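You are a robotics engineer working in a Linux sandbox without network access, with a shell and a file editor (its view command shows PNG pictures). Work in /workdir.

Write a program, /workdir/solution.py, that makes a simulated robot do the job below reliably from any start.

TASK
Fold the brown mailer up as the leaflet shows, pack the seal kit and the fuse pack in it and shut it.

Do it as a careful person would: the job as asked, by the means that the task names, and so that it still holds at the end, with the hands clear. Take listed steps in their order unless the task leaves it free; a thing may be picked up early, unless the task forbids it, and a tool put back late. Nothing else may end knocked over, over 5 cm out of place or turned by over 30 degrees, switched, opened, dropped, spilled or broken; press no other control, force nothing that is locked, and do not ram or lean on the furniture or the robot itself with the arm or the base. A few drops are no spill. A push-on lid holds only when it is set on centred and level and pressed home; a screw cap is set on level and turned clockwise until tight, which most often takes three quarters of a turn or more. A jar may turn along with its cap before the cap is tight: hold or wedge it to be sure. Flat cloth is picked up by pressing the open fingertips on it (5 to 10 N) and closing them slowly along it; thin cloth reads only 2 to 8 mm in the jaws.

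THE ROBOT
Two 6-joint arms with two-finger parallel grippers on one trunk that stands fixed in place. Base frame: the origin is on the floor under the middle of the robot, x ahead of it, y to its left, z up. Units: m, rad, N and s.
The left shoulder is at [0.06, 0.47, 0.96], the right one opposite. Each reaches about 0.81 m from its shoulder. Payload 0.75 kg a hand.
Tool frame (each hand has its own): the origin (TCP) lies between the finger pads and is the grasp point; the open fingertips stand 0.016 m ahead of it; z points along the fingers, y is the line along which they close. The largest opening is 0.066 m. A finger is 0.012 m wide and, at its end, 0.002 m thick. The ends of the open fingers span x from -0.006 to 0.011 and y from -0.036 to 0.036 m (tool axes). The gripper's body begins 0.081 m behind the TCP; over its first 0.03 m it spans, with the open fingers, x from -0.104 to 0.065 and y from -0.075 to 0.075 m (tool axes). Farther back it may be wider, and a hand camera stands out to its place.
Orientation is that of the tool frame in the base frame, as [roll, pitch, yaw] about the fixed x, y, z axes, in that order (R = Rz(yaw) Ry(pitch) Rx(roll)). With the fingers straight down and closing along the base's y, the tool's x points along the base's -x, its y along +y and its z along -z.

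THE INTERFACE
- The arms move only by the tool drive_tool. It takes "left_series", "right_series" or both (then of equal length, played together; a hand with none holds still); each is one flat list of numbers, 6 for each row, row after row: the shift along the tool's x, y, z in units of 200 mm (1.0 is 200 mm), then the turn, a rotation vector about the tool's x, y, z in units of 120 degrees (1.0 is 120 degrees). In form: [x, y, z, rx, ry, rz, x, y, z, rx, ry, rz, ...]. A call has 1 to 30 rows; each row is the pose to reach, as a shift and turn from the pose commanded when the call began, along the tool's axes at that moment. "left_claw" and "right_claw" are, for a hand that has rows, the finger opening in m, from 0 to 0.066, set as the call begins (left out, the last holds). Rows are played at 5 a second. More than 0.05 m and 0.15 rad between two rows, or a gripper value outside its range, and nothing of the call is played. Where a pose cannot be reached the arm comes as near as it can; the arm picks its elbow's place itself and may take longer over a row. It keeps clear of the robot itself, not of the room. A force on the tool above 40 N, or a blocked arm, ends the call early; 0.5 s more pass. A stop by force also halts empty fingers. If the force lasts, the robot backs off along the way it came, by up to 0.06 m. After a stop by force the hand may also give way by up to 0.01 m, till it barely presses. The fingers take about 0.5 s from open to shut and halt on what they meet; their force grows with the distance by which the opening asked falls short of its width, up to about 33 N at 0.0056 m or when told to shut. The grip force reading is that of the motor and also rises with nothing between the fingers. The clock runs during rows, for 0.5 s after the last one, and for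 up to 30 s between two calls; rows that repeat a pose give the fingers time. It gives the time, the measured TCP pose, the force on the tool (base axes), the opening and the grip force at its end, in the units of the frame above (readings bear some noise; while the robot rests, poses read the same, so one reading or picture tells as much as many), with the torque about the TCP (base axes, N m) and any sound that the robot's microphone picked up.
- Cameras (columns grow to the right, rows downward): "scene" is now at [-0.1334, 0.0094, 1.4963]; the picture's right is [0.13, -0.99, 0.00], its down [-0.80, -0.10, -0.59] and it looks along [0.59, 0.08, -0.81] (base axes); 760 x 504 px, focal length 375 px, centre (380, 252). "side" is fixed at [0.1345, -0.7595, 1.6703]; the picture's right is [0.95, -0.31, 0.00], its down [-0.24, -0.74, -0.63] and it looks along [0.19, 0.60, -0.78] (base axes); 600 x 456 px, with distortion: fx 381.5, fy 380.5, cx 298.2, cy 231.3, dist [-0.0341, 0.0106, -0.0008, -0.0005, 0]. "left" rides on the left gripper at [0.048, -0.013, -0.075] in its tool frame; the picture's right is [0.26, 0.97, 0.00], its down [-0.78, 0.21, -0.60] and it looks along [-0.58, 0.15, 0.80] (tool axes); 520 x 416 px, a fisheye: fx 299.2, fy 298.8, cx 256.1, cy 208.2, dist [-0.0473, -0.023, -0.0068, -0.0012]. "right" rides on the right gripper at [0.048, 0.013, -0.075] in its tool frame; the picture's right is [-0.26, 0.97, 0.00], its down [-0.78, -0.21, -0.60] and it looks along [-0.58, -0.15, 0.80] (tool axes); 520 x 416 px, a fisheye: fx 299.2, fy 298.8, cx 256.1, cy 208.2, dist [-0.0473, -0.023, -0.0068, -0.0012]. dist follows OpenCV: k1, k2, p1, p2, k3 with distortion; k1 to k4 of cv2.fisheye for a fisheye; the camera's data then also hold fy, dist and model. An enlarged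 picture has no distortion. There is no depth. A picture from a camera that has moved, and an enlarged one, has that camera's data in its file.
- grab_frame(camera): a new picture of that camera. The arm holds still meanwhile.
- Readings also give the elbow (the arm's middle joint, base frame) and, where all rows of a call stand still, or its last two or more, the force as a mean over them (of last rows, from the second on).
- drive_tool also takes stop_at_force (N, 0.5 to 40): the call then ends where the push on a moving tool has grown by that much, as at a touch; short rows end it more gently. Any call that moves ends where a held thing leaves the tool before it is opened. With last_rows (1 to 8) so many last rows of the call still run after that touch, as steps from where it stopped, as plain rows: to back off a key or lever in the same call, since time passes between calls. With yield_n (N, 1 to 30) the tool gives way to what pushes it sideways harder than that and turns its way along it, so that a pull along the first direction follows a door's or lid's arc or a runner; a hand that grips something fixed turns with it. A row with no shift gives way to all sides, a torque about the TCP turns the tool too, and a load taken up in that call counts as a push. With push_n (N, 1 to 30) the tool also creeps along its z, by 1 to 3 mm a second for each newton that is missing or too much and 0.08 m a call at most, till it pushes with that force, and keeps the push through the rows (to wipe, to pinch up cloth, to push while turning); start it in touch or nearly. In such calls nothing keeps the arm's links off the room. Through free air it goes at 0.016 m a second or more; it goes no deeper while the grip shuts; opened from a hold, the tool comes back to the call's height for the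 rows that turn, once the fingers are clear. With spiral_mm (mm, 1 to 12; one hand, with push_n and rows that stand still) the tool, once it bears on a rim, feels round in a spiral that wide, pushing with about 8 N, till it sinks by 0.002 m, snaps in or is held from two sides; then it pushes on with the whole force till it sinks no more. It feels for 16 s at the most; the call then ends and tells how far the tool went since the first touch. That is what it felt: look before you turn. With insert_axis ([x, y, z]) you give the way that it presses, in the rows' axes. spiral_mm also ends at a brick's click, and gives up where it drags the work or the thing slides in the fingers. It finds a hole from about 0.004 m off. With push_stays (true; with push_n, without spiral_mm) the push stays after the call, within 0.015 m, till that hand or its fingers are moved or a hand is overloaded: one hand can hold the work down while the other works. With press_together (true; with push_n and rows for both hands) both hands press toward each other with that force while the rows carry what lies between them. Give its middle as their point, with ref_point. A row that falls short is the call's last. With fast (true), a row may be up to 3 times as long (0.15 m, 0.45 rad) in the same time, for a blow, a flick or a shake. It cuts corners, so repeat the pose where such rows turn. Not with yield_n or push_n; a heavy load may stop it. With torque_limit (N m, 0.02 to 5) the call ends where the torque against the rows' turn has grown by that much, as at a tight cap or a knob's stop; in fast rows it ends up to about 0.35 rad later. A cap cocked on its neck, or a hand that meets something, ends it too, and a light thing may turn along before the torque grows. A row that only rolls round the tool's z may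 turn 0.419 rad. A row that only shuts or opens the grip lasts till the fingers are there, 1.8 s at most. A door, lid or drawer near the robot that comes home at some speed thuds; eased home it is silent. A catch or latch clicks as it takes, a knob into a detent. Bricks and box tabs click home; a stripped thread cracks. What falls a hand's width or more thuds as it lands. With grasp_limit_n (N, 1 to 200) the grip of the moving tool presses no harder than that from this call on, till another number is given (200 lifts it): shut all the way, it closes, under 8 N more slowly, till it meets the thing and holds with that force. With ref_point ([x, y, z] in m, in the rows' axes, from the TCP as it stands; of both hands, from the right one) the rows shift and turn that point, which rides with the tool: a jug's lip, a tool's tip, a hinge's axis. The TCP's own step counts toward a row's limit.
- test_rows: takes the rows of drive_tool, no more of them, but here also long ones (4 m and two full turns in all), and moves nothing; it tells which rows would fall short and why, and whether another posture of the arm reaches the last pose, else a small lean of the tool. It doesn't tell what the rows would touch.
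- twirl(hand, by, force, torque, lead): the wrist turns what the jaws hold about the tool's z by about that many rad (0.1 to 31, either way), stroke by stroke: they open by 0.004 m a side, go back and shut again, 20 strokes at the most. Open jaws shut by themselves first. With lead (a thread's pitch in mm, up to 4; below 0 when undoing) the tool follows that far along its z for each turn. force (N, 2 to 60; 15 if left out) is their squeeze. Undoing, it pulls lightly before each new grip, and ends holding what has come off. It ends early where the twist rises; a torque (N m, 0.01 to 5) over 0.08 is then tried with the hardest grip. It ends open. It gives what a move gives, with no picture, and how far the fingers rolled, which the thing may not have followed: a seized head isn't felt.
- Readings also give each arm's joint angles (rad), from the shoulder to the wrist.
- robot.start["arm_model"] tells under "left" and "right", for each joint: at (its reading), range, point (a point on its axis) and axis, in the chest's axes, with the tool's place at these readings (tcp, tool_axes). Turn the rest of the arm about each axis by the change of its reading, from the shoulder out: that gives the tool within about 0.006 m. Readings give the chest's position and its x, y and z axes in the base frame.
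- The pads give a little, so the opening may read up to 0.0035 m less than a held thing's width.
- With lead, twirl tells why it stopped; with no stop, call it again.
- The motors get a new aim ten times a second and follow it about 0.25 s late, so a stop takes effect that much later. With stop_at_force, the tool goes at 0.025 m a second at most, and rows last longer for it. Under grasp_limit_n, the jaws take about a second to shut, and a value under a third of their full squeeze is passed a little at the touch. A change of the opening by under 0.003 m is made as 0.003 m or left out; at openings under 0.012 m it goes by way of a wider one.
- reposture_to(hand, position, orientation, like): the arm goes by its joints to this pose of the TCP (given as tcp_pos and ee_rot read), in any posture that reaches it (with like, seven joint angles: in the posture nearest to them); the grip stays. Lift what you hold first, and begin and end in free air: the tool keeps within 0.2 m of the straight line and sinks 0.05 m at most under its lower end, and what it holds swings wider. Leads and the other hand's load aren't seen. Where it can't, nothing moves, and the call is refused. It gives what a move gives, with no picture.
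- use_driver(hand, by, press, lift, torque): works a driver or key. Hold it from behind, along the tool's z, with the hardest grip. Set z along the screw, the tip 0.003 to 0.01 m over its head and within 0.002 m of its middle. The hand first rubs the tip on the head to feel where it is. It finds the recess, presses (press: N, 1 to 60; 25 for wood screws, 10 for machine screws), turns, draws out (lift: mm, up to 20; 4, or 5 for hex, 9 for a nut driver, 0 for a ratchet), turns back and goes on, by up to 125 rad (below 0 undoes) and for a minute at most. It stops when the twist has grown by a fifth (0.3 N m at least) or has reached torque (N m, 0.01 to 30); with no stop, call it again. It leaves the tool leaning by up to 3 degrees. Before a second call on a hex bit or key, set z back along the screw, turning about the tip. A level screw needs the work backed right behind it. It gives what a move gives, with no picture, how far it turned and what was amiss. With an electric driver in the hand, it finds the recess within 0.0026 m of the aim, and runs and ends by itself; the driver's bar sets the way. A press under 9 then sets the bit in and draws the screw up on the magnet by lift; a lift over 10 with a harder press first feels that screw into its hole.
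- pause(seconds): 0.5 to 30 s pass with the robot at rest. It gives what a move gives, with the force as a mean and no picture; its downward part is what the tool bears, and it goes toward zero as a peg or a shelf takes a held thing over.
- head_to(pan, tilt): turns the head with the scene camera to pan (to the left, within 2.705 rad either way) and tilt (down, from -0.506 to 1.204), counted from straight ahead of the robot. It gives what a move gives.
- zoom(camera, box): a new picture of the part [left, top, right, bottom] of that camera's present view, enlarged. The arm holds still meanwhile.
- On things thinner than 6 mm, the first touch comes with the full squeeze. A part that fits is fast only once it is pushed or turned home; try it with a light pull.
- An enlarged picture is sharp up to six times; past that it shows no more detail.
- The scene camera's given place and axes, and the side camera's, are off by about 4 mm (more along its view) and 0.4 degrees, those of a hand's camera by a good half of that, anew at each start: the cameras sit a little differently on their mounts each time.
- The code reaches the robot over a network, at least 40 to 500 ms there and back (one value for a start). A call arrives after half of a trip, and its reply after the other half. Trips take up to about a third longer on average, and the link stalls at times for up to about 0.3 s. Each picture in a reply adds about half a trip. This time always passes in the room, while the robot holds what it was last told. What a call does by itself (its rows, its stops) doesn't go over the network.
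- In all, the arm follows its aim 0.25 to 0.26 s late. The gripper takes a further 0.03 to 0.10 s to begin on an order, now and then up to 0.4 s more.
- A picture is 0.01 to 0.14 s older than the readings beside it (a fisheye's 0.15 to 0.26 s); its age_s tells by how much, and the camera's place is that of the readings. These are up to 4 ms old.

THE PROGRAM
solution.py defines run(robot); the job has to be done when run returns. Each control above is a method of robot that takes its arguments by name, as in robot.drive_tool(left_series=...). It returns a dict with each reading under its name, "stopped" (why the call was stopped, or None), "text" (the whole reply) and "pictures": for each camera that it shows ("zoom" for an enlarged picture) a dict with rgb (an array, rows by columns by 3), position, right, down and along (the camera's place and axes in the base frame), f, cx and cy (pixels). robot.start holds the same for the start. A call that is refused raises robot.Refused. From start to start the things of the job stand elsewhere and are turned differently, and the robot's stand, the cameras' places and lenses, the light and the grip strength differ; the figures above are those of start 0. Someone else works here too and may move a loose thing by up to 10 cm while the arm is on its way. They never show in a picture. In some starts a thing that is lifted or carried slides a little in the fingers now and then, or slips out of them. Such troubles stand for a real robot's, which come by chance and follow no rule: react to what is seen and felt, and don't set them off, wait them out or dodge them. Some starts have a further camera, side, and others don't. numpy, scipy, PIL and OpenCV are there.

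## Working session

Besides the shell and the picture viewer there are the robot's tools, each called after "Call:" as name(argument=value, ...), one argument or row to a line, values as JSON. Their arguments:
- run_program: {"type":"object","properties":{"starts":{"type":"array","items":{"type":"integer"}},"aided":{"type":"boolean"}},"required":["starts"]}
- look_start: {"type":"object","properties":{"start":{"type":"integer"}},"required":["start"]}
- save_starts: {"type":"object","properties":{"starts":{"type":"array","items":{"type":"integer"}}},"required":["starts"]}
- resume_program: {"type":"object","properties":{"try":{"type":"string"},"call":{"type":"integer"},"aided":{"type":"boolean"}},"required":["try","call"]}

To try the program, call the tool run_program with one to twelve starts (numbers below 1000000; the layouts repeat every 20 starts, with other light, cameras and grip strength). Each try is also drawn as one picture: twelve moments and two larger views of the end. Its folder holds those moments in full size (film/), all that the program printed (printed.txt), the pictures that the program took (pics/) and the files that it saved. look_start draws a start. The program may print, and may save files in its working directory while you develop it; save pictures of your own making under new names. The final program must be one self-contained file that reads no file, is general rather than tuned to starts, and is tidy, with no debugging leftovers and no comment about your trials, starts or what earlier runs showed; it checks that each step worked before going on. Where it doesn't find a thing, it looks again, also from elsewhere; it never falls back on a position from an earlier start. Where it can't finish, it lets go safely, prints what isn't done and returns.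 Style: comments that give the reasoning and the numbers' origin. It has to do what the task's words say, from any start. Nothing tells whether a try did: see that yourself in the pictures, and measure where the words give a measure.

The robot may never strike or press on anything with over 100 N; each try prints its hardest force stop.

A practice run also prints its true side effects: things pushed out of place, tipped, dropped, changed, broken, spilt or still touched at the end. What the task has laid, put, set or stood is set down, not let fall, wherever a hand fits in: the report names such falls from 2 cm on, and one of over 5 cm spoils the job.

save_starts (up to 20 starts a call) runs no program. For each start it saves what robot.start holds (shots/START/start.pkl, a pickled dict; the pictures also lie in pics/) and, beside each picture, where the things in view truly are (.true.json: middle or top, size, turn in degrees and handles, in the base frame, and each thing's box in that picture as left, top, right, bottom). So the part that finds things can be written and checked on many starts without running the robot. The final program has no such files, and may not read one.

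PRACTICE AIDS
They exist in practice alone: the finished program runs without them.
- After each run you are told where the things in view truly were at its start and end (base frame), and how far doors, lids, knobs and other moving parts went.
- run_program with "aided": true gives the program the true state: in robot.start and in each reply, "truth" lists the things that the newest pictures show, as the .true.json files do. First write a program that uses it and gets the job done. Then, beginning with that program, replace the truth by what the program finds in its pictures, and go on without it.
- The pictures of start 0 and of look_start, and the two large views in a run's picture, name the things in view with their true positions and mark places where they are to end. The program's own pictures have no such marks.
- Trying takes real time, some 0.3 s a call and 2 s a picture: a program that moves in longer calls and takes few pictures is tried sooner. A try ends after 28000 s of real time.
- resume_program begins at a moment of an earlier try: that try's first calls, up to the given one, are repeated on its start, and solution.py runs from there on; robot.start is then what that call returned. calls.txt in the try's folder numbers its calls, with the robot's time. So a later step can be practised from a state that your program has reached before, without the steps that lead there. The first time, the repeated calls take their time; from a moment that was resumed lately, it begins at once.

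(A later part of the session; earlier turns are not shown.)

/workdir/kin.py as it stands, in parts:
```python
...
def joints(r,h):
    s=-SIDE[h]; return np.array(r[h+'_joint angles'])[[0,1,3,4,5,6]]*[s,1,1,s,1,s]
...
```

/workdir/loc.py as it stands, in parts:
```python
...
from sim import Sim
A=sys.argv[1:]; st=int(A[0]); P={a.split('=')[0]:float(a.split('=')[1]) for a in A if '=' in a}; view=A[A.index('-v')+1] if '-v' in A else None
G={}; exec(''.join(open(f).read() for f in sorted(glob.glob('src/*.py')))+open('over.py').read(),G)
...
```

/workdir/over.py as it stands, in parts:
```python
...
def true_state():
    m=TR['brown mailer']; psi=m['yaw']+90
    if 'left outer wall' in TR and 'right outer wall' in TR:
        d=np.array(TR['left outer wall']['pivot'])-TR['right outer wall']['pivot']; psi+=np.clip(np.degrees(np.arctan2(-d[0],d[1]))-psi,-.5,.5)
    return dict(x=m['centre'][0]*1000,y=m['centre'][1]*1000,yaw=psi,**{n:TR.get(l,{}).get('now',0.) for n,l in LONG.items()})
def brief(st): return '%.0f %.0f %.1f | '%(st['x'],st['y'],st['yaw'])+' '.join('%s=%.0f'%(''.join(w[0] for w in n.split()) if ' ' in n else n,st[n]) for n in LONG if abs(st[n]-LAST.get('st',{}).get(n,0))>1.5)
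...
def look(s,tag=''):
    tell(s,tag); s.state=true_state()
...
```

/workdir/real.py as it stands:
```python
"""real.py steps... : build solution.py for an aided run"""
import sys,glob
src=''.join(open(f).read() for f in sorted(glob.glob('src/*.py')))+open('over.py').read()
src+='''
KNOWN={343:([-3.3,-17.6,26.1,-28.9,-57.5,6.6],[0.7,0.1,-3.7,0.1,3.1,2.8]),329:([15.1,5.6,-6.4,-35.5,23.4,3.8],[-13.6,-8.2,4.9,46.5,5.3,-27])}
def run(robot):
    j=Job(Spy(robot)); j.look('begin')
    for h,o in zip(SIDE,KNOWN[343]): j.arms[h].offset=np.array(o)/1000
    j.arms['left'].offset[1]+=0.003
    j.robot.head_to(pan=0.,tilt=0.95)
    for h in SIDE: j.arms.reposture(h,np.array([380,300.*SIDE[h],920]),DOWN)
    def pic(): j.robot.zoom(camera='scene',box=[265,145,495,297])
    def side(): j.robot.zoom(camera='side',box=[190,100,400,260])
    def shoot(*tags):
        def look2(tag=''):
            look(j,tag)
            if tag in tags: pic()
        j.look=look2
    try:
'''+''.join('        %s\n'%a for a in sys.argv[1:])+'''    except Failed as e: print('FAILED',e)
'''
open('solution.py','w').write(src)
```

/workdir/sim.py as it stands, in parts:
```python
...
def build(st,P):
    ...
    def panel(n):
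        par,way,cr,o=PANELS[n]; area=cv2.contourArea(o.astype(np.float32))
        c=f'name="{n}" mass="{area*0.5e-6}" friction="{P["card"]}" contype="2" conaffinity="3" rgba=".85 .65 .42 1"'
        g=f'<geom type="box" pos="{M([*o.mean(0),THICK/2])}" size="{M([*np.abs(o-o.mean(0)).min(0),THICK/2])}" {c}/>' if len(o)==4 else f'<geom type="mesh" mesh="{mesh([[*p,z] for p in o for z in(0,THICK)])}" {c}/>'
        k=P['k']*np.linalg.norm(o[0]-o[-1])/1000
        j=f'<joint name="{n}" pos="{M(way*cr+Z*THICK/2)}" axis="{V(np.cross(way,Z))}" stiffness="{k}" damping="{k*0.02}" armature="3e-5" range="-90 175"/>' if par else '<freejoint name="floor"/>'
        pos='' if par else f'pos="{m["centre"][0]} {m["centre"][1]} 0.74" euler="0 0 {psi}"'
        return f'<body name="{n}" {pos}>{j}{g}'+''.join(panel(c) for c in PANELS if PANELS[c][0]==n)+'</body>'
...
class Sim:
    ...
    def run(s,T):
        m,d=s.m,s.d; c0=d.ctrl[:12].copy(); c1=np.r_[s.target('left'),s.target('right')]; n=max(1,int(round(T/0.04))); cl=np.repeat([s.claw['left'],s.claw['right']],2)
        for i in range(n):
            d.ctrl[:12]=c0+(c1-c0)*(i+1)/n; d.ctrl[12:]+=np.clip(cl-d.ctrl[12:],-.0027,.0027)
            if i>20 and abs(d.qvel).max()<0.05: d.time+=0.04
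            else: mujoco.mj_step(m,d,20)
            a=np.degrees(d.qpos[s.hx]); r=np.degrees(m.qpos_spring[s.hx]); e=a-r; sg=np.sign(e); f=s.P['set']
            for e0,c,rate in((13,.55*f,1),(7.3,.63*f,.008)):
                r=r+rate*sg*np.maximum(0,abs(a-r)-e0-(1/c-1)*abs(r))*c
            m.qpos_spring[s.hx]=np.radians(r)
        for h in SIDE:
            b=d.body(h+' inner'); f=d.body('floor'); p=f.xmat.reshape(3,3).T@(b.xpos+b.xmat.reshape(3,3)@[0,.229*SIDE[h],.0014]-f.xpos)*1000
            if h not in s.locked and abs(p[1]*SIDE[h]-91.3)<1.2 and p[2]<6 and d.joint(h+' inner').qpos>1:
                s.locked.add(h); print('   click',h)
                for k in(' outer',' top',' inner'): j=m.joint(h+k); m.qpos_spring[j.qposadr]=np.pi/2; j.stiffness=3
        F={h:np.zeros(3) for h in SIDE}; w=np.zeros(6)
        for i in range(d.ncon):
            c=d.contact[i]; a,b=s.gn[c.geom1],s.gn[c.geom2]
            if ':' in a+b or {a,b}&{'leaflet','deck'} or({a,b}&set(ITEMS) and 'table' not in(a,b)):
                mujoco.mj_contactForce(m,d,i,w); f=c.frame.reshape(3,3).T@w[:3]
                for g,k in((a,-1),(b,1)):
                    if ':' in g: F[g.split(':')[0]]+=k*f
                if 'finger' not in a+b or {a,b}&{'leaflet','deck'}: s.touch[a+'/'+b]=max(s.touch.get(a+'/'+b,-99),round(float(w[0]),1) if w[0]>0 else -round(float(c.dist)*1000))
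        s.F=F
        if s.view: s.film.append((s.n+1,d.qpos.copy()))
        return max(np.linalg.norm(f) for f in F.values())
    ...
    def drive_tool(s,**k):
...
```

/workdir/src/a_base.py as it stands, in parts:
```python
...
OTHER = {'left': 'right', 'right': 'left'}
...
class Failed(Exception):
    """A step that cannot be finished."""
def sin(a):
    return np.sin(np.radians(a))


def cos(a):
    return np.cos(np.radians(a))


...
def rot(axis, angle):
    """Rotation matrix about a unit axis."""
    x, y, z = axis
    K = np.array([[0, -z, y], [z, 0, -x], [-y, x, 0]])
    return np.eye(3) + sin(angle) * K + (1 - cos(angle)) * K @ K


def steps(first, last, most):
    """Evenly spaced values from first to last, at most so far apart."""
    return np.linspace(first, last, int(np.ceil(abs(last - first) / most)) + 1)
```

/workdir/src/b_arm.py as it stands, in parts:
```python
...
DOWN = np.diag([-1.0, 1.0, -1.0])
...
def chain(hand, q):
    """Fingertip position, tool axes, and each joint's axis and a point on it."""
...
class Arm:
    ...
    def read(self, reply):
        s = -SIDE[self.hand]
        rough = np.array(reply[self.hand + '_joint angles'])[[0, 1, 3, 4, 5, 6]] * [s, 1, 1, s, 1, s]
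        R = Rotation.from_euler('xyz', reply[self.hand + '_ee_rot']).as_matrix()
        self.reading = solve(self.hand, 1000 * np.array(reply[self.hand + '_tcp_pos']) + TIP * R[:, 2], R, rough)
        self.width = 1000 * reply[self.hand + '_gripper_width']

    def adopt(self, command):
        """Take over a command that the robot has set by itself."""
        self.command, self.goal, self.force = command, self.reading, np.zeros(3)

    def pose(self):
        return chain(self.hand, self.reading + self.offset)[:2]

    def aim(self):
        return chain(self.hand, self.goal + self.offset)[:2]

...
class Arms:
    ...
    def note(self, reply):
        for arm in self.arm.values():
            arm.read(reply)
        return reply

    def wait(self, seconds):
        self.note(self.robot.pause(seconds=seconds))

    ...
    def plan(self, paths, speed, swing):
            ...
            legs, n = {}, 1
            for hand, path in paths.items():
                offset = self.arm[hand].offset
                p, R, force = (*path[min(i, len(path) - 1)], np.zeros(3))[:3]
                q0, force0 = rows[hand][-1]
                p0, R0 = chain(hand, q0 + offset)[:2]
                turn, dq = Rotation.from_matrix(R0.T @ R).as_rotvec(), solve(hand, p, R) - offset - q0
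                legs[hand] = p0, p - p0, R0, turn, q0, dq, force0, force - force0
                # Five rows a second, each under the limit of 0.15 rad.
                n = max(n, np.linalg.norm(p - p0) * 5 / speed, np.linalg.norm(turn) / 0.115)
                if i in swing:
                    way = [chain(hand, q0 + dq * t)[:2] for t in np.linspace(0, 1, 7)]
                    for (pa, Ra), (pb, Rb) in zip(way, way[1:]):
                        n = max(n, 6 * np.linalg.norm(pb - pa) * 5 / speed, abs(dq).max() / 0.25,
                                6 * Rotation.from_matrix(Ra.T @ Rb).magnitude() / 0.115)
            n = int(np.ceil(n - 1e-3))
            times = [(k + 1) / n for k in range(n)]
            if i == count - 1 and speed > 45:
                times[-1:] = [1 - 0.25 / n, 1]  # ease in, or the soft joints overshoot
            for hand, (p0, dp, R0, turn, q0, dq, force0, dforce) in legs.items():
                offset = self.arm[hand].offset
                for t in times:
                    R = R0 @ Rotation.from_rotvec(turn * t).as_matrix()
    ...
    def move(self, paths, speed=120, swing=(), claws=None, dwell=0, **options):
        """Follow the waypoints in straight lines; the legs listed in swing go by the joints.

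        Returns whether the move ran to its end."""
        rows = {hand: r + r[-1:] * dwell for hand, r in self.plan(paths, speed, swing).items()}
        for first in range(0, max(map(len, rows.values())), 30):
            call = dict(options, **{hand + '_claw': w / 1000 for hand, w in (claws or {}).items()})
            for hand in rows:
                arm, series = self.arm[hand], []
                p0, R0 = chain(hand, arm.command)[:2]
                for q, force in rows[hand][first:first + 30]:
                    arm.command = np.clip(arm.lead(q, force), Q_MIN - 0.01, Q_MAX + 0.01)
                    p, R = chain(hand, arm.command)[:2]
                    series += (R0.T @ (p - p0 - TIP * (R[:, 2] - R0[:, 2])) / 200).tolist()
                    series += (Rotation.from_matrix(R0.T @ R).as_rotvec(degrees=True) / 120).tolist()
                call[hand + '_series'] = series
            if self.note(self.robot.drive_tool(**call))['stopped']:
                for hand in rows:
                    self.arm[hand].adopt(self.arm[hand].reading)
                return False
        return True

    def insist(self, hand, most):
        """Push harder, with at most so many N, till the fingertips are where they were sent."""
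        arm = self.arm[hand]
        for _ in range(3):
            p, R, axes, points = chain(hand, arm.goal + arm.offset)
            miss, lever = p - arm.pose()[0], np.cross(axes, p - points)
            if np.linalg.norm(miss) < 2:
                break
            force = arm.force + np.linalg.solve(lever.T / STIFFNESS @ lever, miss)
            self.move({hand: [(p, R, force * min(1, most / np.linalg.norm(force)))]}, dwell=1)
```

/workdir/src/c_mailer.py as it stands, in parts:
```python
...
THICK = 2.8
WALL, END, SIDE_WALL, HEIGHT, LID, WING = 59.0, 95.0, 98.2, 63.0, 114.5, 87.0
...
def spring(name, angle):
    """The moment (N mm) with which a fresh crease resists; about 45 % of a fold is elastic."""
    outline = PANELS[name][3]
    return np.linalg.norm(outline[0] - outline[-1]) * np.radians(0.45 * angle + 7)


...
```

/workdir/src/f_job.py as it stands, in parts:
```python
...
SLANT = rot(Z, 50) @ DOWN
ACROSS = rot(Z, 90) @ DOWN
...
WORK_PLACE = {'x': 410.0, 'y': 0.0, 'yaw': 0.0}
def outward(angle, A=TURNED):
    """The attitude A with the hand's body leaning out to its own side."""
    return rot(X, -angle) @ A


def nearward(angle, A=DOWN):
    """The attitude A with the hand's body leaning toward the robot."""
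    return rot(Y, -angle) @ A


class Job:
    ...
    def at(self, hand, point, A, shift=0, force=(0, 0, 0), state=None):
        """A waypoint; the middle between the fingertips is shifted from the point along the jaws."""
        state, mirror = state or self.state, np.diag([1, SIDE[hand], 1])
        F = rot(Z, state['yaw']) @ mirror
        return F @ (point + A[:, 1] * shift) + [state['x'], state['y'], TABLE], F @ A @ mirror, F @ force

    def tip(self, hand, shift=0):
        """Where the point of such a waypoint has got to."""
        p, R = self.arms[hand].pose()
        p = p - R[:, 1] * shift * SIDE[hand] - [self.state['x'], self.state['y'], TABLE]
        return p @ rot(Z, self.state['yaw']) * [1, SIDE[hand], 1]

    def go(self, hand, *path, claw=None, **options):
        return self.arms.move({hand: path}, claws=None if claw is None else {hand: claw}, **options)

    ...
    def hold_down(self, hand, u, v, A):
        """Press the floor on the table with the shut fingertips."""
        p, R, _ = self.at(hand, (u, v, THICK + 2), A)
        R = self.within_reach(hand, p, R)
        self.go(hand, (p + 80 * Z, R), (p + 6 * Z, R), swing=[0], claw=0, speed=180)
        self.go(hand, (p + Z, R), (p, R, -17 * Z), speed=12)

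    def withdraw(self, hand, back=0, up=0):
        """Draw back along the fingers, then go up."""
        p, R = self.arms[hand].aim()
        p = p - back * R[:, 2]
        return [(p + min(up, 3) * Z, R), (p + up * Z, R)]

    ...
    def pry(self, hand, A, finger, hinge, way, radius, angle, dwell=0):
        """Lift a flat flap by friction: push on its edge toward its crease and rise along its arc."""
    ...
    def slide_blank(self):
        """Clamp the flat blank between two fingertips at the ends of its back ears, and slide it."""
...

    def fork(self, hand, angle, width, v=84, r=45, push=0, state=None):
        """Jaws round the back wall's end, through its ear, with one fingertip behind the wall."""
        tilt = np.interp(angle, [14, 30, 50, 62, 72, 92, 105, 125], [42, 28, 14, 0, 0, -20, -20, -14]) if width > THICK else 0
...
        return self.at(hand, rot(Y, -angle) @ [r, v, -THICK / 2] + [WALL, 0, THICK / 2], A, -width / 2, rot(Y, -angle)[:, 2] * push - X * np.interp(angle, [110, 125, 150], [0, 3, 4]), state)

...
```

View /workdir/tmp/a.png

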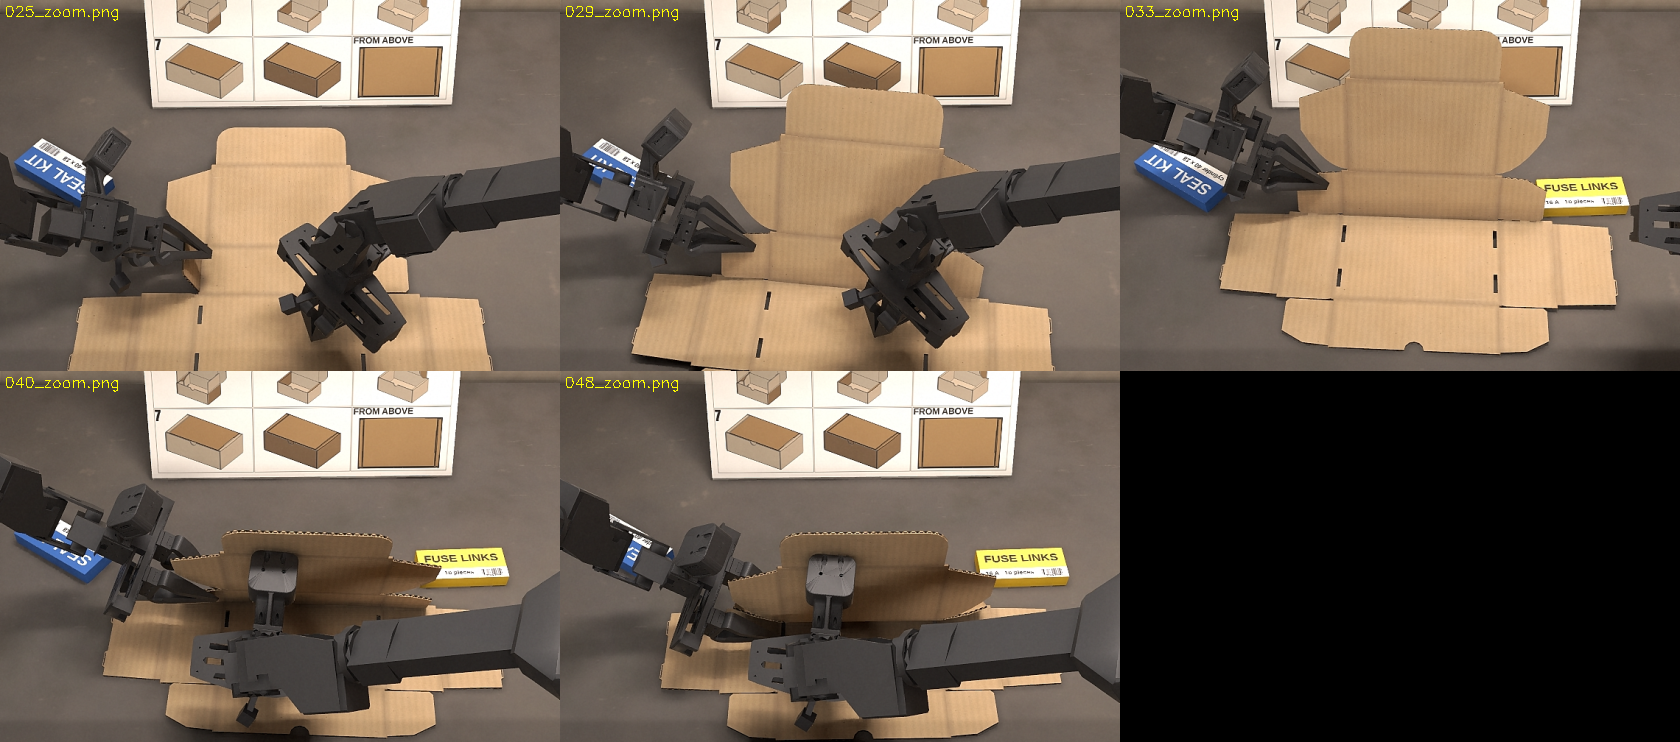

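```bash
cd /workdir
python - <<'E'
s=open('src/b_arm.py').read()
s=s.replace("""                # Five rows a second, each under the limit of 0.15 rad.
                n = max(n, np.linalg.norm(p - p0) * 5 / speed, np.linalg.norm(turn) / 0.115)""","""                # Five rows a second, each under the limits of 50 mm and 0.15 rad; the command
                # leads by up to 4 mm for each N.
                way, lead = np.linalg.norm(p - p0), 4 * np.linalg.norm(force - force0)
                n = max(n, way * 5 / speed, (way + lead) / 34, (np.linalg.norm(turn) + lead / 600) / 0.105)""")
s=s.replace("""                    way = [chain(hand, q0 + dq * t)[:2] for t in np.linspace(0, 1, 7)]
                    for (pa, Ra), (pb, Rb) in zip(way, way[1:]):
                        n = max(n, 6 * np.linalg.norm(pb - pa) * 5 / speed, abs(dq).max() / 0.25,
                                6 * Rotation.from_matrix(Ra.T @ Rb).magnitude() / 0.115)""","""                    poses = [chain(hand, q0 + dq * t)[:2] for t in np.linspace(0, 1, 7)]
                    for (pa, Ra), (pb, Rb) in zip(poses, poses[1:]):
                        n = max(n, 6 * np.linalg.norm(pb - pa) / min(34, speed / 5), abs(dq).max() / 0.25,
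                                6 * Rotation.from_matrix(Ra.T @ Rb).magnitude() / 0.105)""")
s=s.replace("""            if self.note(self.robot.drive_tool(**call))['stopped']:
                for hand in rows:
                    self.arm[hand].adopt(self.arm[hand].reading)
                return False
        return True
""","""            stopped = self.note(self.robot.drive_tool(**call))['stopped']
            if stopped:
                for arm in self.arm.values():
                    arm.adopt(arm.reading)
                raise Failed(stopped)
""").replace('''go by the joints.

        Returns whether the move ran to its end."""''','''go by the joints."""''')
s=s.replace('''    def insist(''','''    def grip(self, hand, width, **options):
        """Set the opening with the hand at rest."""
        self.move({hand: [(*self.arm[hand].aim(), self.arm[hand].force)]}, claws={hand: width}, **options)

    def insist(''')
open('src/b_arm.py','w').write(s)
s=open('src/f_job.py').read()
i=s.index("    def fork(")
s=s[:i]+'''    def fork(self, hand, angle, width, out, r, push=0, state=None):
        """Jaws round the back wall's end, one fingertip behind the card, so far out from the ear's crease."""
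        tilt = np.interp(angle, [14, 30, 50, 62], [42, 28, 14, 0])
        if out < 0:
            tilt -= np.interp(angle, [72, 92, 105, 125], [0, 20, 20, 14])
        rise = np.interp(angle, [10, 60, 100, 150], [0, 25, 25, 28])
        wall, on_ear = rot(Y, -angle), max(out, 0)
        A = rot(Y, -min(angle, 104)) @ rot(Z, -rise) @ outward(90 - tilt, DOWN)
        point = wall @ [r, END + out - on_ear * (1 - cos(tilt)), on_ear * sin(tilt) - THICK / 2] + [WALL, 0, THICK / 2]
        return self.at(hand, point, A, -width / 2, wall[:, 2] * push - X * np.interp(angle, [110, 125], [0, 3]), state)

    def slide(self):
        self.slide_blank()
        self.look('slid')

    def raise_back(self, hand='left'):
        holder = OTHER[hand]
        self.hold_down(holder, 5, 40, outward(10, SLANT))
        self.pry(hand, outward(5, DOWN), 1, (80, END, 0), Y, 55, 35)
        self.look('pried')
        A = outward(48, DOWN)
        self.go(hand, self.at(hand, (94, 175, 30), A, -20), self.at(hand, (94, 160, 4), A, -20), claw=40, swing=[0])
        self.go(hand, self.at(hand, (94, 140, 4), A, -20), self.at(hand, (98, 122, 12), A, -20),
                self.fork(hand, 0, 40, 20, 42), speed=35)
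        self.go(hand, self.fork(hand, 0, 14, 20, 42), claw=14)
        self.go(hand, self.fork(hand, 0, THICK, 20, 42))
        self.look('under')
        self.arms.grip(hand, 0)
        self.go(hand, *[self.fork(hand, a, THICK, 20, 42, spring('back', a) / 42) for a in (14, 30, 50, 62)], speed=60)
        self.look('pinched')
        self.go(holder, *self.withdraw(holder, up=40), self.at(holder, (-45, 330, 90), nearward(35), state=WORK_PLACE), swing=[2], speed=200)
        self.go(hand, self.fork(hand, 100, THICK, 20, 42), self.fork(hand, 66, THICK, 20, 42),
                self.fork(hand, 66, THICK, 20, 42, state=WORK_PLACE), speed=70)
        self.look('moved')
        self.hold_down(holder, -48, -25, nearward(35))
        self.go(hand, self.fork(hand, 40, 14, 20, 50), self.fork(hand, 40, 14, -11, 53), claw=14, speed=60)
        self.look('held')
        self.go(hand, *[self.fork(hand, a, 14, -11, 53, spring('back', a) / 50) for a in steps(52, 122, 10)], speed=60)
        self.look('past')
        self.go(hand, *[self.fork(hand, a, 30, -11, 57, spring('back', a) / 45) for a in steps(125, 155, 10)], speed=40, claw=30)
        self.look('pushed')
        self.arms.insist(hand, 14)
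        self.arms.wait(12)
        self.look('over')
        self.go(hand, *[self.fork(hand, a, 30, -11, 50, (a - 80) / 15) for a in steps(145, 80, 15)], self.fork(hand, 80, 30, 85, 60))
        self.go(holder, *self.withdraw(holder, back=30, up=30))
        self.look('back')

    def raise_front(self, hand='left'):
        holder = OTHER[hand]
        self.go(holder, self.at(holder, (-40, 220, 110), nearward(10)), self.at(holder, (0, 170, 100), outward(45)), swing=[1], speed=200)
        self.hold_down(holder, 25, 82, outward(45))
        self.go(hand, self.at(hand, (-40, 200, 130), nearward(5, ACROSS)), swing=[0], speed=200)
        self.pry(hand, nearward(5, ACROSS), 1, (-WALL, -22, 0), -X, HEIGHT, 33)
        self.look('pried')

        def under(angle, r, width, push=0):
            wall = rot(Y, angle)
            A = nearward(np.interp(angle, [90, 150], [30, 0]), outward(8, ACROSS))
            return self.at(hand, wall @ [-r, -22, -THICK / 2] + [-WALL, 0, THICK / 2], A, -width / 2, wall[:, 2] * push)

        self.go(hand, under(20, 85, 40), under(3, 74, 40), claw=40)
        self.go(hand, under(4, 58, 40), *[under(a, 52, 40, spring('front', a) / 52) for a in steps(15, 105, 10)], speed=40)
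        self.look('up')
        self.go(hand, *[under(a, 54, 4, spring('front', a) / 52) for a in steps(110, 155, 10)], speed=40, claw=0)
        self.look('pushed')
        self.arms.insist(hand, 20)
        self.arms.wait(8)
        self.look('over')
        self.go(hand, *[under(a, 54, 4, (a - 80) / 15) for a in steps(140, 80, 15)], under(70, 130, 4))
        self.look('front')
'''
open('src/f_job.py','w').write(s)
E
python loc.py 6 slide raise_back raise_front -v 110,15,450,28,60
```

```text
0 14s begin 298 -0 0.0 |   w 66 66 e 0 0
7 28s pried 298 -0 -0.3 | lbe=15  w 66 0 e 1 2
11 36s under 299 -0 -0.3 | lbe=32  w 14 0 e 1 1
13 41s pinched 300 -0 -0.3 | back=63 lid=-3 lbe=-0  w 2 0 e 2 2
   WARN 15 {'left limit q6'}
   touch 15 L:d405/tuck=5mm L:d405/L wing=6mm
15 51s moved 495 -27 39.7 | front=3 back=49 lfe=7 lbe=-32 lo=5 ro=-2 tilt 10 w 2 0 e 6 0
   WARN 16 {'right singular'}
   touch 16 L:d405/tuck=4mm L:d405/L wing=5mm leaflet/R inner=0.3N
   WARN 17 {'right singular'}
   touch 17 leaflet/R inner=1.4N
   touch 18 leaflet/R wing=1.8N leaflet/R inner=1.8N
18 60s held 489 -24 38.0 | front=0 lid=5 lfe=2 lbe=8 lo=0 rw=12 ro=2 rt=10 ri=8  w 14 0 e 1 3
   WARN 19 {'left limit q6'}
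   touch 19 leaflet/R wing=0.8N leaflet/R inner=2.8N lid/R:d405=0.6N R:d405/tuck=1mm
19 64s past 489 -24 38.0 | back=123 lid=-15 lbe=-13 lw=-6 rbe=-5 rw=1 ro=3 rt=7 ri=5  w 15 0 e 3 3
Traceback (most recent call last):
  File "/workdir/loc.py", line 16, in <module>
    f,*args=a.split(':'); getattr(j,f)(*args)
                          ~~~~~~~~~~~~^^^^^^^
  File "<string>", line 429, in raise_back
  File "<string>", line 327, in go
  File "<string>", line 193, in move
  File "<string>", line 187, in plan
Failed: a pose is out of the left arm's reach(3, array([-0.77,  0.75,  1.92, -2.69,  0.6 ,  3.05]))

real 7sTraceback (most recent call last):
  File "/workdir/loc.py", line 21, in <module>
    v=[float(x) for x in view.split(',')]; s.sheet('tmp/a.png',v[0],v[1],(0,v[7] if len(v)>7 else 0,v[6] if len(v)>6 else 70),v[2],int(v[5]) if len(v)>5 else 12,calls=v[3:5] or None)
                                           ~~~~~~~^^^^^^^^^^^^^^^^^^^^^^^^^^^^^^^^^^^^^^^^^^^^^^^^^^^^^^^^^^^^^^^^^^^^^^^^^^^^^^^^^^^^^^^^^^^^^^^^^^^^^^^^^^^^^^^^^^^^^^^^^^^^^^^^^^^^
  File "/workdir/sim.py", line 175, in sheet
    s.d.qpos[:]=F[i][1]; mujoco.mj_kinematics(s.m,s.d); a=-np.array([cos(az)*cos(el),sin(az)*cos(el),sin(el)]); r=unit(np.cross(a,Z))
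                ~^^^
IndexError: list index out of range
```

View /workdir/tmp/a.png

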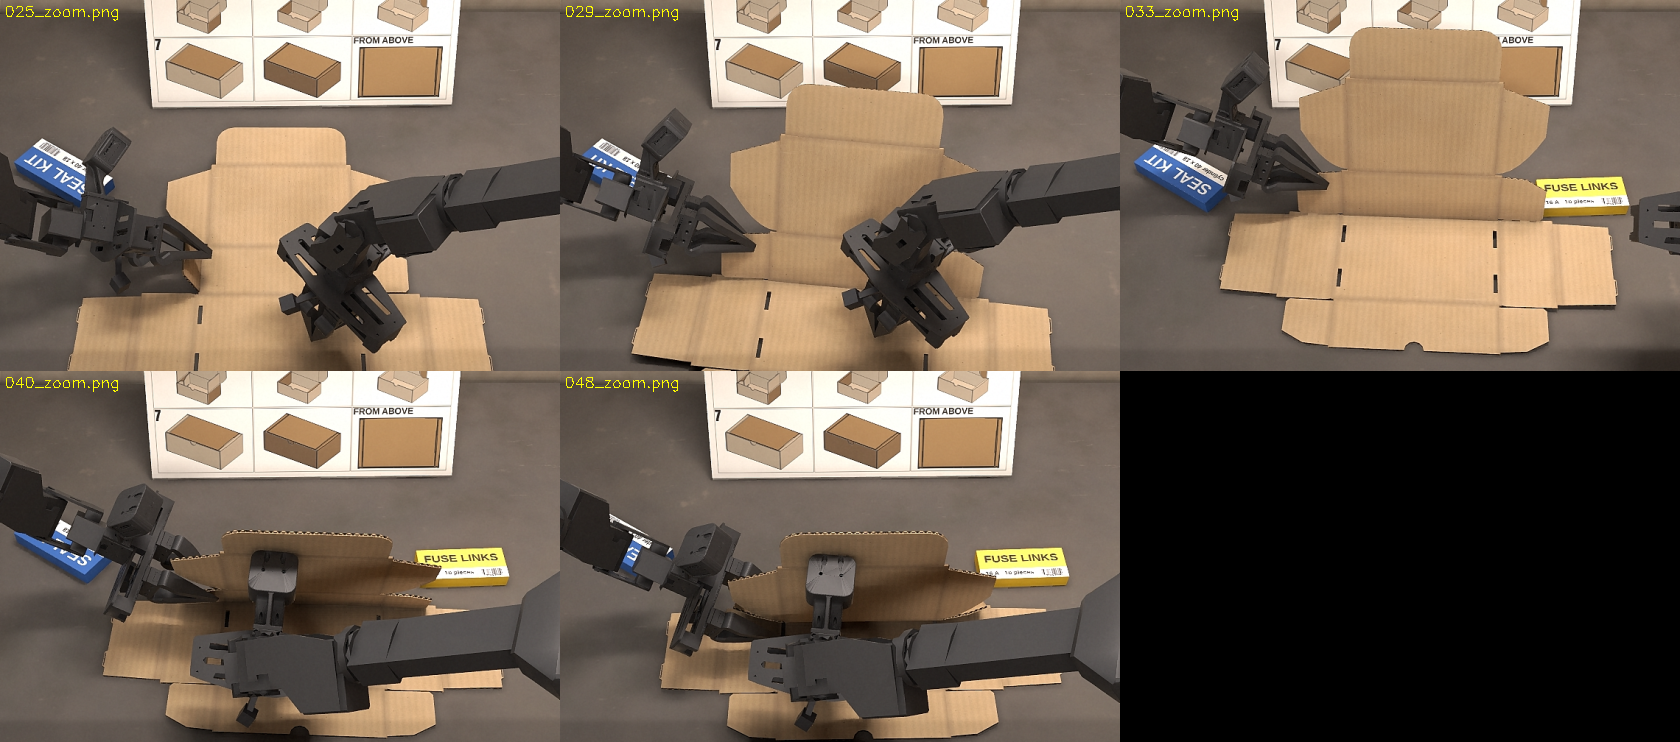

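```bash
cd /workdir; python - <<'E'
s=open('sim.py').read()
s=s.replace('armature="3e-5" range','armature="3e-5" frictionloss="{k*0.07}" solimpfriction="0.99 0.99 0.001" solreffriction="0.005 1" range').replace("((13,.55*f,1),(7.3,.63*f,.008))","((20.3,.55*f,1),(13.7,.63*f,.008))")
open('sim.py','w').write(s)
s=open('loc.py').read()
s=s.replace("A=sys.argv[1:];","import os; os.system('rm -f tmp/a.png'); A=sys.argv[1:];").replace("[-600:]","[-300:]")
open('loc.py','w').write(s)
s=open('src/f_job.py').read()
a=s.index("        self.go(hand, *[self.fork(hand, a, THICK, 20, 42, spring"); b=s.index("        self.look('past')")
s=s[:a]+'''        self.go(hand, *[self.fork(hand, a, THICK, 20, 42, spring('back', a) / 42) for a in (14, 30, 50, 62, 80, 95)], speed=60, dwell=5)
        self.look('raised')
        self.go(hand, self.fork(hand, 62, THICK, 20, 42, 1), self.fork(hand, 50, THICK, 20, 42))
        self.go(hand, self.fork(hand, 40, 14, 20, 48), self.fork(hand, 40, 14, -12, 48), self.fork(hand, 55, 14, -12, 48), claw=14, speed=60)
        self.go(hand, self.fork(hand, 62, THICK, -12, 48, 1))
        self.arms.grip(hand, 0)
        self.look('pinched')
        self.go(holder, *self.withdraw(holder, up=40), self.at(holder, (-45, 330, 90), nearward(35), state=WORK_PLACE), swing=[2], speed=200)
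        self.go(hand, self.fork(hand, 62, THICK, -12, 48), self.fork(hand, 62, THICK, -12, 48, state=WORK_PLACE), speed=70)
        self.look('moved')
        self.hold_down(holder, -48, -25, nearward(35))
        self.go(hand, self.fork(hand, 58, 14, -11, 53), claw=14)
        self.look('held')
        self.go(hand, *[self.fork(hand, a, 14, -11, 53, spring('back', a) / 50) for a in steps(62, 122, 10)], speed=60)
'''+s[b:]
open('src/f_job.py','w').write(s)
E
python loc.py 6 - slide raise_back raise_front -v 110,15,450,35,70
```

```text
0 0s begin 343 -5 7.1 |   w 66 66 e 0 0
4 14s slid 300 0 0.0 | lbe=3 rbe=3  w 66 66 e 0 0
11 28s pried 300 0 0.0 | lbe=20 rbe=1  w 66 0 e 1 2
15 36s under 300 0 -0.3 | lbe=32  w 14 0 e 1 1
   touch 17 R:d405/R wing=1.9N lid/R:rail=2.9N
17 44s raised 300 1 0.0 | back=94 lid=-44 lbe=0 rw=-16  w 3 0 e 1 1
   touch 18 lid/R:rail=0mm R:d405/R wing=-0mm
21 52s pinched 300 0 0.0 | back=62 lid=-18 lbe=7 lw=-3 rw=-2  w 3 0 e 7 1
23 59s moved 410 -6 -0.3 | front=2 back=60 tilt 2 w 3 0 e 2 0
26 67s held 410 -6 -0.3 | back=52 lbe=16 lw=8 tilt 1 w 14 0 e 7 2
   touch 27 lid/R:d405=0.1N R:d405/tuck=0mm
27 70s past 410 -6 0.0 | back=125 lid=-16 lbe=0 lw=-8  w 15 0 e 3 2
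   touch 28 lid/R:d405=0.6N R:d405/tuck=0.3N
28 72s pushed 410 -6 0.0 | back=138 lid=-36 lbe=-6 lw=-3 rbe=-10  w 31 0 e 19 2
   touch 29 lid/R:d405=5mm R:d405/tuck=0.4N
   touch 30 R:d405/tuck=0.4N
   touch 31 R:d405/tuck=0.4N
   touch 32 R:d405/tuck=0.4N
32 89s over 410 -6 0.3 | front=0 back=142 lid=-42 lbe=-15 rbe=-34  w 31 0 e 15 2
   touch 33 R:d405/tuck=0.2N lid/R:d405=2mm
34 95s back 409 -7 0.3 | back=80 lid=-18 lbe=4 lw=-1 rbe=-15  w 30 0 e 0 1
45 127s pried 410 -6 0.0 | front=10 back=78 lid=-20 lbe=7 rbe=-13  w 66 0 e 1 1

                          ~~~~~~~~~~~~^^^^^^^
  File "<string>", line 455, in raise_front
  File "<string>", line 327, in go
  File "<string>", line 193, in move
  File "<string>", line 187, in plan
Failed: a pose is out of the left arm's reach(0, array([-1.28,  0.74,  1.43,  0.54,  0.81, -3.17]))

real 11s
```

```bash
cd /workdir; python - <<'E'
s=open('src/f_job.py').read()
s=s.replace("self.hold_down(holder, 5, 40, outward(10, SLANT))","self.hold_down(holder, -20, 40, outward(10, SLANT))")
s=s.replace("outward(8, ACROSS))","outward(8, rot(Z, 62) @ DOWN))").replace("-X, HEIGHT, 33)","-X, HEIGHT, 40)")
open('src/f_job.py','w').write(s)
E
python loc.py 6 slide raise_back raise_front -v 110,15,450,31,70 | grep -v d405/tuck
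```

```text
0 14s begin 300 0 0.0 | lbe=3 rbe=3  w 66 66 e 0 0
7 28s pried 300 0 -0.3 | lbe=20 rbe=1  w 66 0 e 1 2
11 36s under 301 -0 -0.3 | lid=-2 lbe=32  w 14 0 e 1 1
   touch 13 R:d405/R wing=1.6N lid/R:rail=0.9N
13 44s raised 300 1 0.3 | back=94 lid=-11 tuck=2 lbe=0 rw=-14  w 2 0 e 3 2
   touch 14 lid/R:rail=2mm R:d405/R wing=0mm
17 52s pinched 300 1 0.3 | back=62 lid=-2 lbe=7 lw=-3 rw=-1  w 3 0 e 7 1
19 59s moved 410 -6 0.0 | front=2 back=60 lid=-5 tuck=0 tilt 2 w 3 0 e 1 0
22 67s held 411 -5 0.0 | back=55 lid=-2 lbe=16 lw=0 tilt 1 w 14 0 e 5 1
23 70s past 411 -4 0.0 | back=120 lid=-8 lbe=1 lw=-8  w 15 0 e 3 2
24 72s pushed 411 -4 0.3 | back=138 lid=-34 lbe=-5 lw=-2 rbe=-9  w 31 0 e 19 2
28 89s over 410 -4 0.3 | back=142 lid=-40 lbe=-13 rbe=-30  w 31 0 e 15 2
30 95s back 409 -5 0.3 | front=-0 back=80 lid=-17 lbe=6 rbe=-12  w 30 0 e 0 1
41 128s pried 411 -5 0.0 | front=14 back=77 lbe=8 lw=-0 rbe=-10  w 66 0 e 1 1
   touch 42 deck/L:rail=3.1N
   touch 43 deck/L:rail=6.7N
43 136s up 411 -5 0.0 | front=10  w 40 0 e 19 1
44 140s pushed 411 -5 0.0 | lid=-19  w 0 0 e 16 1
48 152s over 411 -5 0.0 |   w 0 0 e 4 1
49 156s front 411 -5 0.0 | front=12  w 0 0 e 0 1
real 11s
```

View /workdir/tmp/a.png

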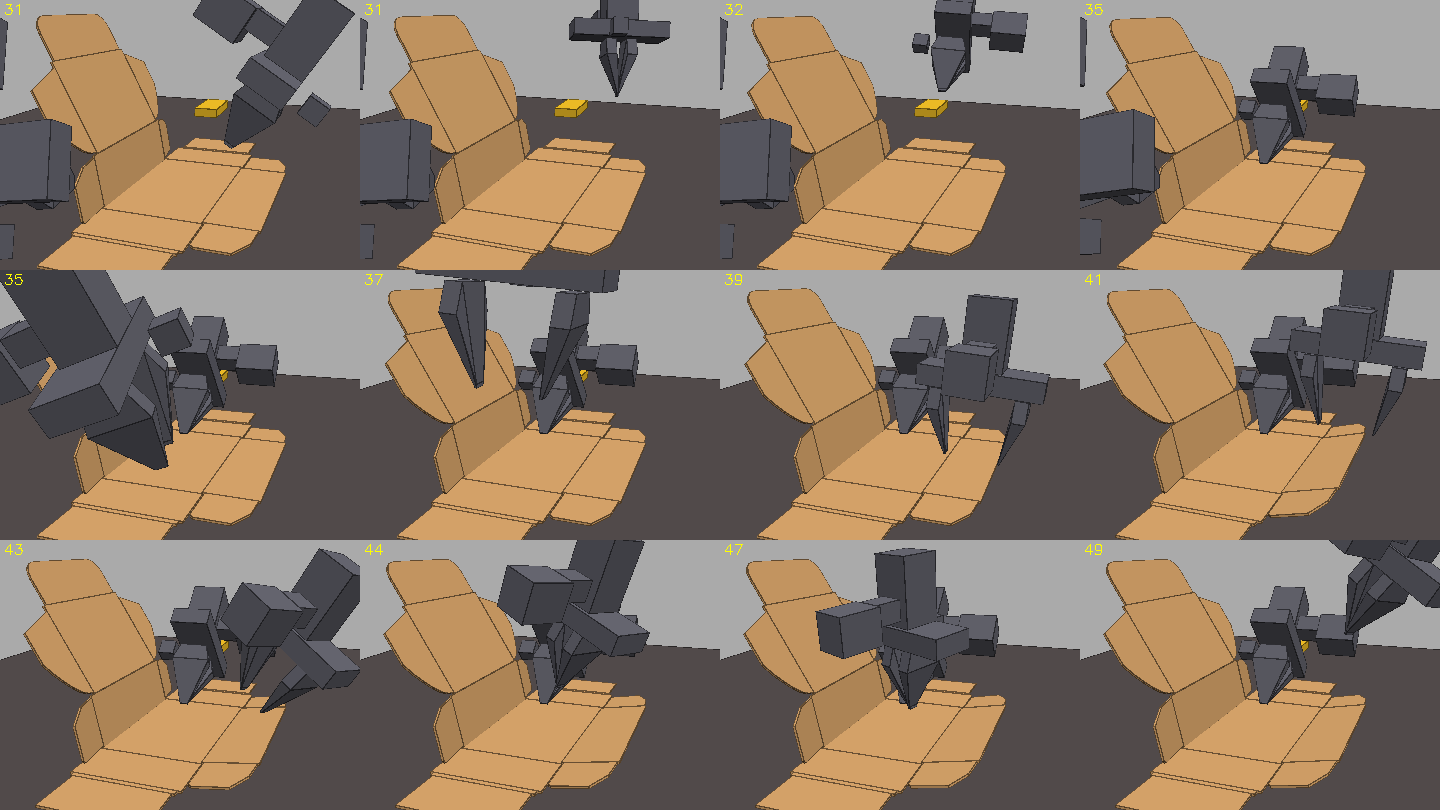

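```bash
cd /workdir; python - <<'E'
s=open('src/f_job.py').read()
s=s.replace("nearward(np.interp(angle, [90, 150], [30, 0]), outward(8, rot(Z, 62) @ DOWN))","nearward(np.interp(angle, [10, 60, 110, 150], [10, 20, 20, 8]), outward(8, rot(Z, 75) @ DOWN))")
s=s.replace("self.go(hand, under(20, 85, 40), under(3, 74, 40), claw=40)","self.go(hand, under(25, 82, 56), under(3, 70, 56), claw=56)")
s=s.replace("self.go(hand, under(4, 58, 40), *[under(a, 52, 40,","self.go(hand, under(5, 58, 56), *[under(a, 52, 56,")
s=s.replace("""        self.look('up')
""","""        self.look('up')
        self.go(hand, under(105, 54, 4, 3), claw=0, speed=65)
""")
open('src/f_job.py','w').write(s)
E
python loc.py 6 raise_back raise_front -v 110,15,450,12,70,8 | grep -v d405/tuck
```

```text
0 95s begin 409 -5 0.3 | back=80 lid=-17 lbe=6 rbe=-12  w 30 0 e 0 0
11 128s pried 411 -5 0.0 | front=14 back=77 lbe=8 rbe=-10  w 66 0 e 1 1
13 136s up 411 -5 -0.3 | front=104  w 56 0 e 3 1
15 140s pushed 411 -4 -0.3 | front=50 lid=-19  w 0 0 e 14 1
19 152s over 411 -4 -0.3 |   w 0 0 e 4 1
20 155s front 411 -4 -0.3 |   w 0 0 e 0 2
real 3s
```

```bash
cd /workdir; python - <<'E'
s=open('src/f_job.py').read()
s=s.replace("        self.go(hand, under(105, 54, 4, 3), claw=0, speed=65)\n","").replace("[10, 20, 20, 8]","[10, 20, 20, 15]")
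s=s.replace("under(a, 54, 4,","under(a, 52, 56,").replace("speed=40, claw=0)","speed=40)").replace("under(70, 130, 4)","under(70, 110, 56)")
open('src/f_job.py','w').write(s)
E
python loc.py 6 raise_back raise_front | grep -v d405/tuck; python real.py "shoot('under','pinched','over','back','up','front')" "j.slide(); j.raise_back(); j.raise_front()"
```

```text
0 95s begin 409 -5 0.3 | back=80 lid=-17 lbe=6 rbe=-12  w 30 0 e 0 0
11 128s pried 411 -5 0.0 | front=14 back=77 lbe=8 rbe=-10  w 66 0 e 1 1
13 136s up 411 -5 -0.3 | front=104  w 56 0 e 3 1
14 139s pushed 411 -5 -0.3 | front=145 lfe=-39 rfe=-39  w 56 0 e 10 1
18 151s over 421 -6 -2.3 | front=152 lfe=-70 rfe=-70  w 56 0 e 4 9
19 154s front 421 -6 -2.0 | front=89 lfe=-38 rfe=-38  w 56 0 e 0 9
real 3s
```

Call:
run_program(
  starts=[6],
  aided=true,
)

```text
start 6: the program ran to its end; ended at 151 s after 62 calls; force stops 0; side effects: spares mailer is still touched; picture: runs/023_start6/film.png
truly, at the start (base frame, m): brown mailer middle [0.343, -0.005, 0.741], turned -83.0 degrees; seal kit middle [0.539, 0.279, 0.749], turned 55.0 degrees; brown mailer inside top [0.347, -0.004, 0.743], turned -83.0 degrees; fuse pack middle [0.5, -0.23, 0.749], turned -88.0 degrees; brown mailer left outer wall middle [0.327, 0.124, 0.741], turned to -0.0 degrees (shut 90.0, open 0.0); brown mailer left wall top middle [0.323, 0.159, 0.741], turned to 0.0 degrees (shut 90.0, open 0.0); brown mailer left inner wall middle [0.318, 0.193, 0.741], turned to 0.0 degrees (shut 90.0, open 0.0); brown mailer left back ear middle [0.416, 0.126, 0.741], turned to 0.0 degrees (shut 90.0, open 0.0); brown mailer left front ear middle [0.239, 0.104, 0.741], turned to -0.0 degrees (shut 90.0, open 0.0);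 brown mailer back wall middle [0.433, 0.006, 0.741], turned to -0.0 degrees (shut 90.0, open 0.0); brown mailer front wall middle [0.253, -0.016, 0.741], turned to 0.0 degrees (shut 90.0, open 0.0); brown mailer left lid wing middle [0.508, 0.127, 0.741], turned to 0.0 degrees (shut 90.0, open 0.0); brown mailer lid middle [0.521, 0.017, 0.741], turned to -0.0 degrees (shut 90.0, open 0.0); brown mailer right outer wall middle [0.359, -0.134, 0.741], turned to -0.0 degrees (shut 90.0, open 0.0); brown mailer right back ear middle [0.446, -0.114, 0.741], turned to 0.0 degrees (shut 90.0, open 0.0); brown mailer right front ear middle [0.269, -0.136, 0.741], turned to -0.0 degrees (shut 90.0, open 0.0)
truly, at the end (base frame, m): brown mailer middle [0.404, 0.001, 0.741], turned -91.0 degrees; seal kit middle [0.539, 0.279, 0.749], turned 55.0 degrees; brown mailer inside top [0.408, 0.001, 0.743], turned -91.0 degrees; fuse pack middle [0.5, -0.23, 0.749], turned -88.0 degrees; brown mailer right outer wall middle [0.403, -0.129, 0.742], turned to 0.0 degrees (shut 90.0, open 0.0); brown mailer right back ear middle [0.472, -0.12, 0.77], turned to -13.2 degrees (shut 90.0, open 0.0); brown mailer right wall top middle [0.403, -0.163, 0.742], turned to -0.0 degrees (shut 90.0, open 0.0); brown mailer back wall middle [0.468, 0.001, 0.773], turned to 81.7 degrees (shut 90.0, open 0.0); brown mailer right inner wall middle [0.402, -0.198, 0.742], turned to 0.0 degrees (shut 90.0, open 0.0); brown mailer right front ear middle [0.314, -0.119, 0.742], turned to 0.1 degrees (shut 90.0, open 0.0); brown mailer right lid wing middle [0.501, -0.11, 0.854], turned to -1.3 degrees (shut 90.0, open 0.0); brown mailer front wall middle [0.314, 0.002, 0.742], turned to 0.0 degrees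 (shut 90.0, open 0.0); brown mailer lid middle [0.501, 0.0, 0.853], turned to -21.9 degrees (shut 90.0, open 0.0); brown mailer left front ear middle [0.317, 0.124, 0.742], turned to 0.7 degrees (shut 90.0, open 0.0); brown mailer left back ear middle [0.469, 0.122, 0.771], turned to -0.0 degrees (shut 90.0, open 0.0); brown mailer left outer wall middle [0.406, 0.131, 0.741], turned to -0.0 degrees (shut 90.0, open 0.0)
truly, parts that move: brown mailer left outer wall turns from 90 (shut) to 0 (open) degrees: -0 at the start, -0 to 0.7 on the way, -0 at the end; brown mailer left wall top turns from 90 (shut) to 0 (open) degrees: 0 at the start, 0 to 0 on the way, 0 at the end; brown mailer left inner wall turns from 90 (shut) to 0 (open) degrees: 0 at the start, 0 to 0 on the way, -0 at the end; brown mailer left back ear turns from 90 (shut) to 0 (open) degrees: 0 at the start, -25 to 55.9 on the way, -0 at the end; brown mailer left front ear turns from 90 (shut) to 0 (open) degrees: -0 at the start, -0 to 0.8 on the way, 0.7 at the end; brown mailer back wall turns from 90 (shut) to 0 (open) degrees: -0 at the start, -0 to 146.6 on the way, 81.7 at the end; brown mailer front wall turns from 90 (shut) to 0 (open) degrees: 0 at the start, 0 to 2.5 on the way, 0 at the end; brown mailer left lid wing turns from 90 (shut) to 0 (open) degrees: 0 at the start, -2.8 to 0 on the way, -1.1 at the end
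0 0s begin 343 -5 7.0 |   w 66 66 e 0 0
7 15s slid 298 0 0.0 |   w 66 66 e 1 2
14 28s pried 298 0 -0.3 | lbe=25  w 66 0 e 0 3
18 36s under 298 0 -0.3 | lbe=32  w 15 0 e 2 3
21 44s raised 294 2 1.8 | back=93 lid=-5 lbe=-2  w 2 0 e 7 4
25 51s pinched 293 2 2.5 | back=61 lid=-0 lbe=1  w 2 0 e 3 5
28 59s moved 405 1 -0.5 |   w 2 0 e 2 3
31 66s held 406 1 0.0 | front=2 back=54 lbe=10 tilt 3 w 14 0 e 3 3
32 69s past 406 1 0.0 | front=0 back=122 lid=-10 lbe=2  w 16 0 e 6 4
33 71s pushed 406 1 0.0 | back=142 lid=-37 tuck=-2 lbe=-15  w 33 0 e 18 3
37 88s over 406 1 0.0 | back=147 lid=-43 lbe=-25  w 32 0 e 14 3
40 94s back 403 1 0.0 | back=82 lid=-22 lbe=-0 rbe=-13  w 30 0 e 2 2
52 126s pried 404 1 -0.6 |   w 66 0 e 1 1
54 134s up 404 1 -0.6 |   w 56 0 e 19 1
56 137s pushed 404 1 -0.6 |   w 56 0 e 11 1
59 148s over 404 1 -0.6 |   w 56 0 e 1 1
61 150s front 404 1 -0.6 |   w 56 0 e 1 1
```

```bash
cd /workdir; python - <<'E'
s=open('over.py').read()
s+='''
def trace(j,shift=-33):
    go=j.go
    def go2(hand,*a,**k):
        go(hand,*a,**k); e=j.arms[hand].pose()[0]-j.arms[hand].aim()[0]; print('   ',LAST['n'],hand,j.tip(hand,shift).round(1),'e',e.round(1),brief(true_state()))
    j.go=go2
Job.trace=trace
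'''
open('over.py','w').write(s)
E
python real.py "j.go('right', j.at('right', (0, 170, 100), outward(45)), swing=[0], speed=200); j.hold_down('right', 25, 82, outward(45)); j.trace()" "j.pry('left', nearward(5, ACROSS), 1, (-WALL, -22, 0), -X, HEIGHT, 10); pic()" "j.pry('left', nearward(5, ACROSS), 1, (-WALL, 30, 0), -X, HEIGHT, 10)" "j.pry('left', nearward(10, ACROSS), 1, (-WALL, -22, 0), -X, HEIGHT, 10)"
```

```text
(no output)
```

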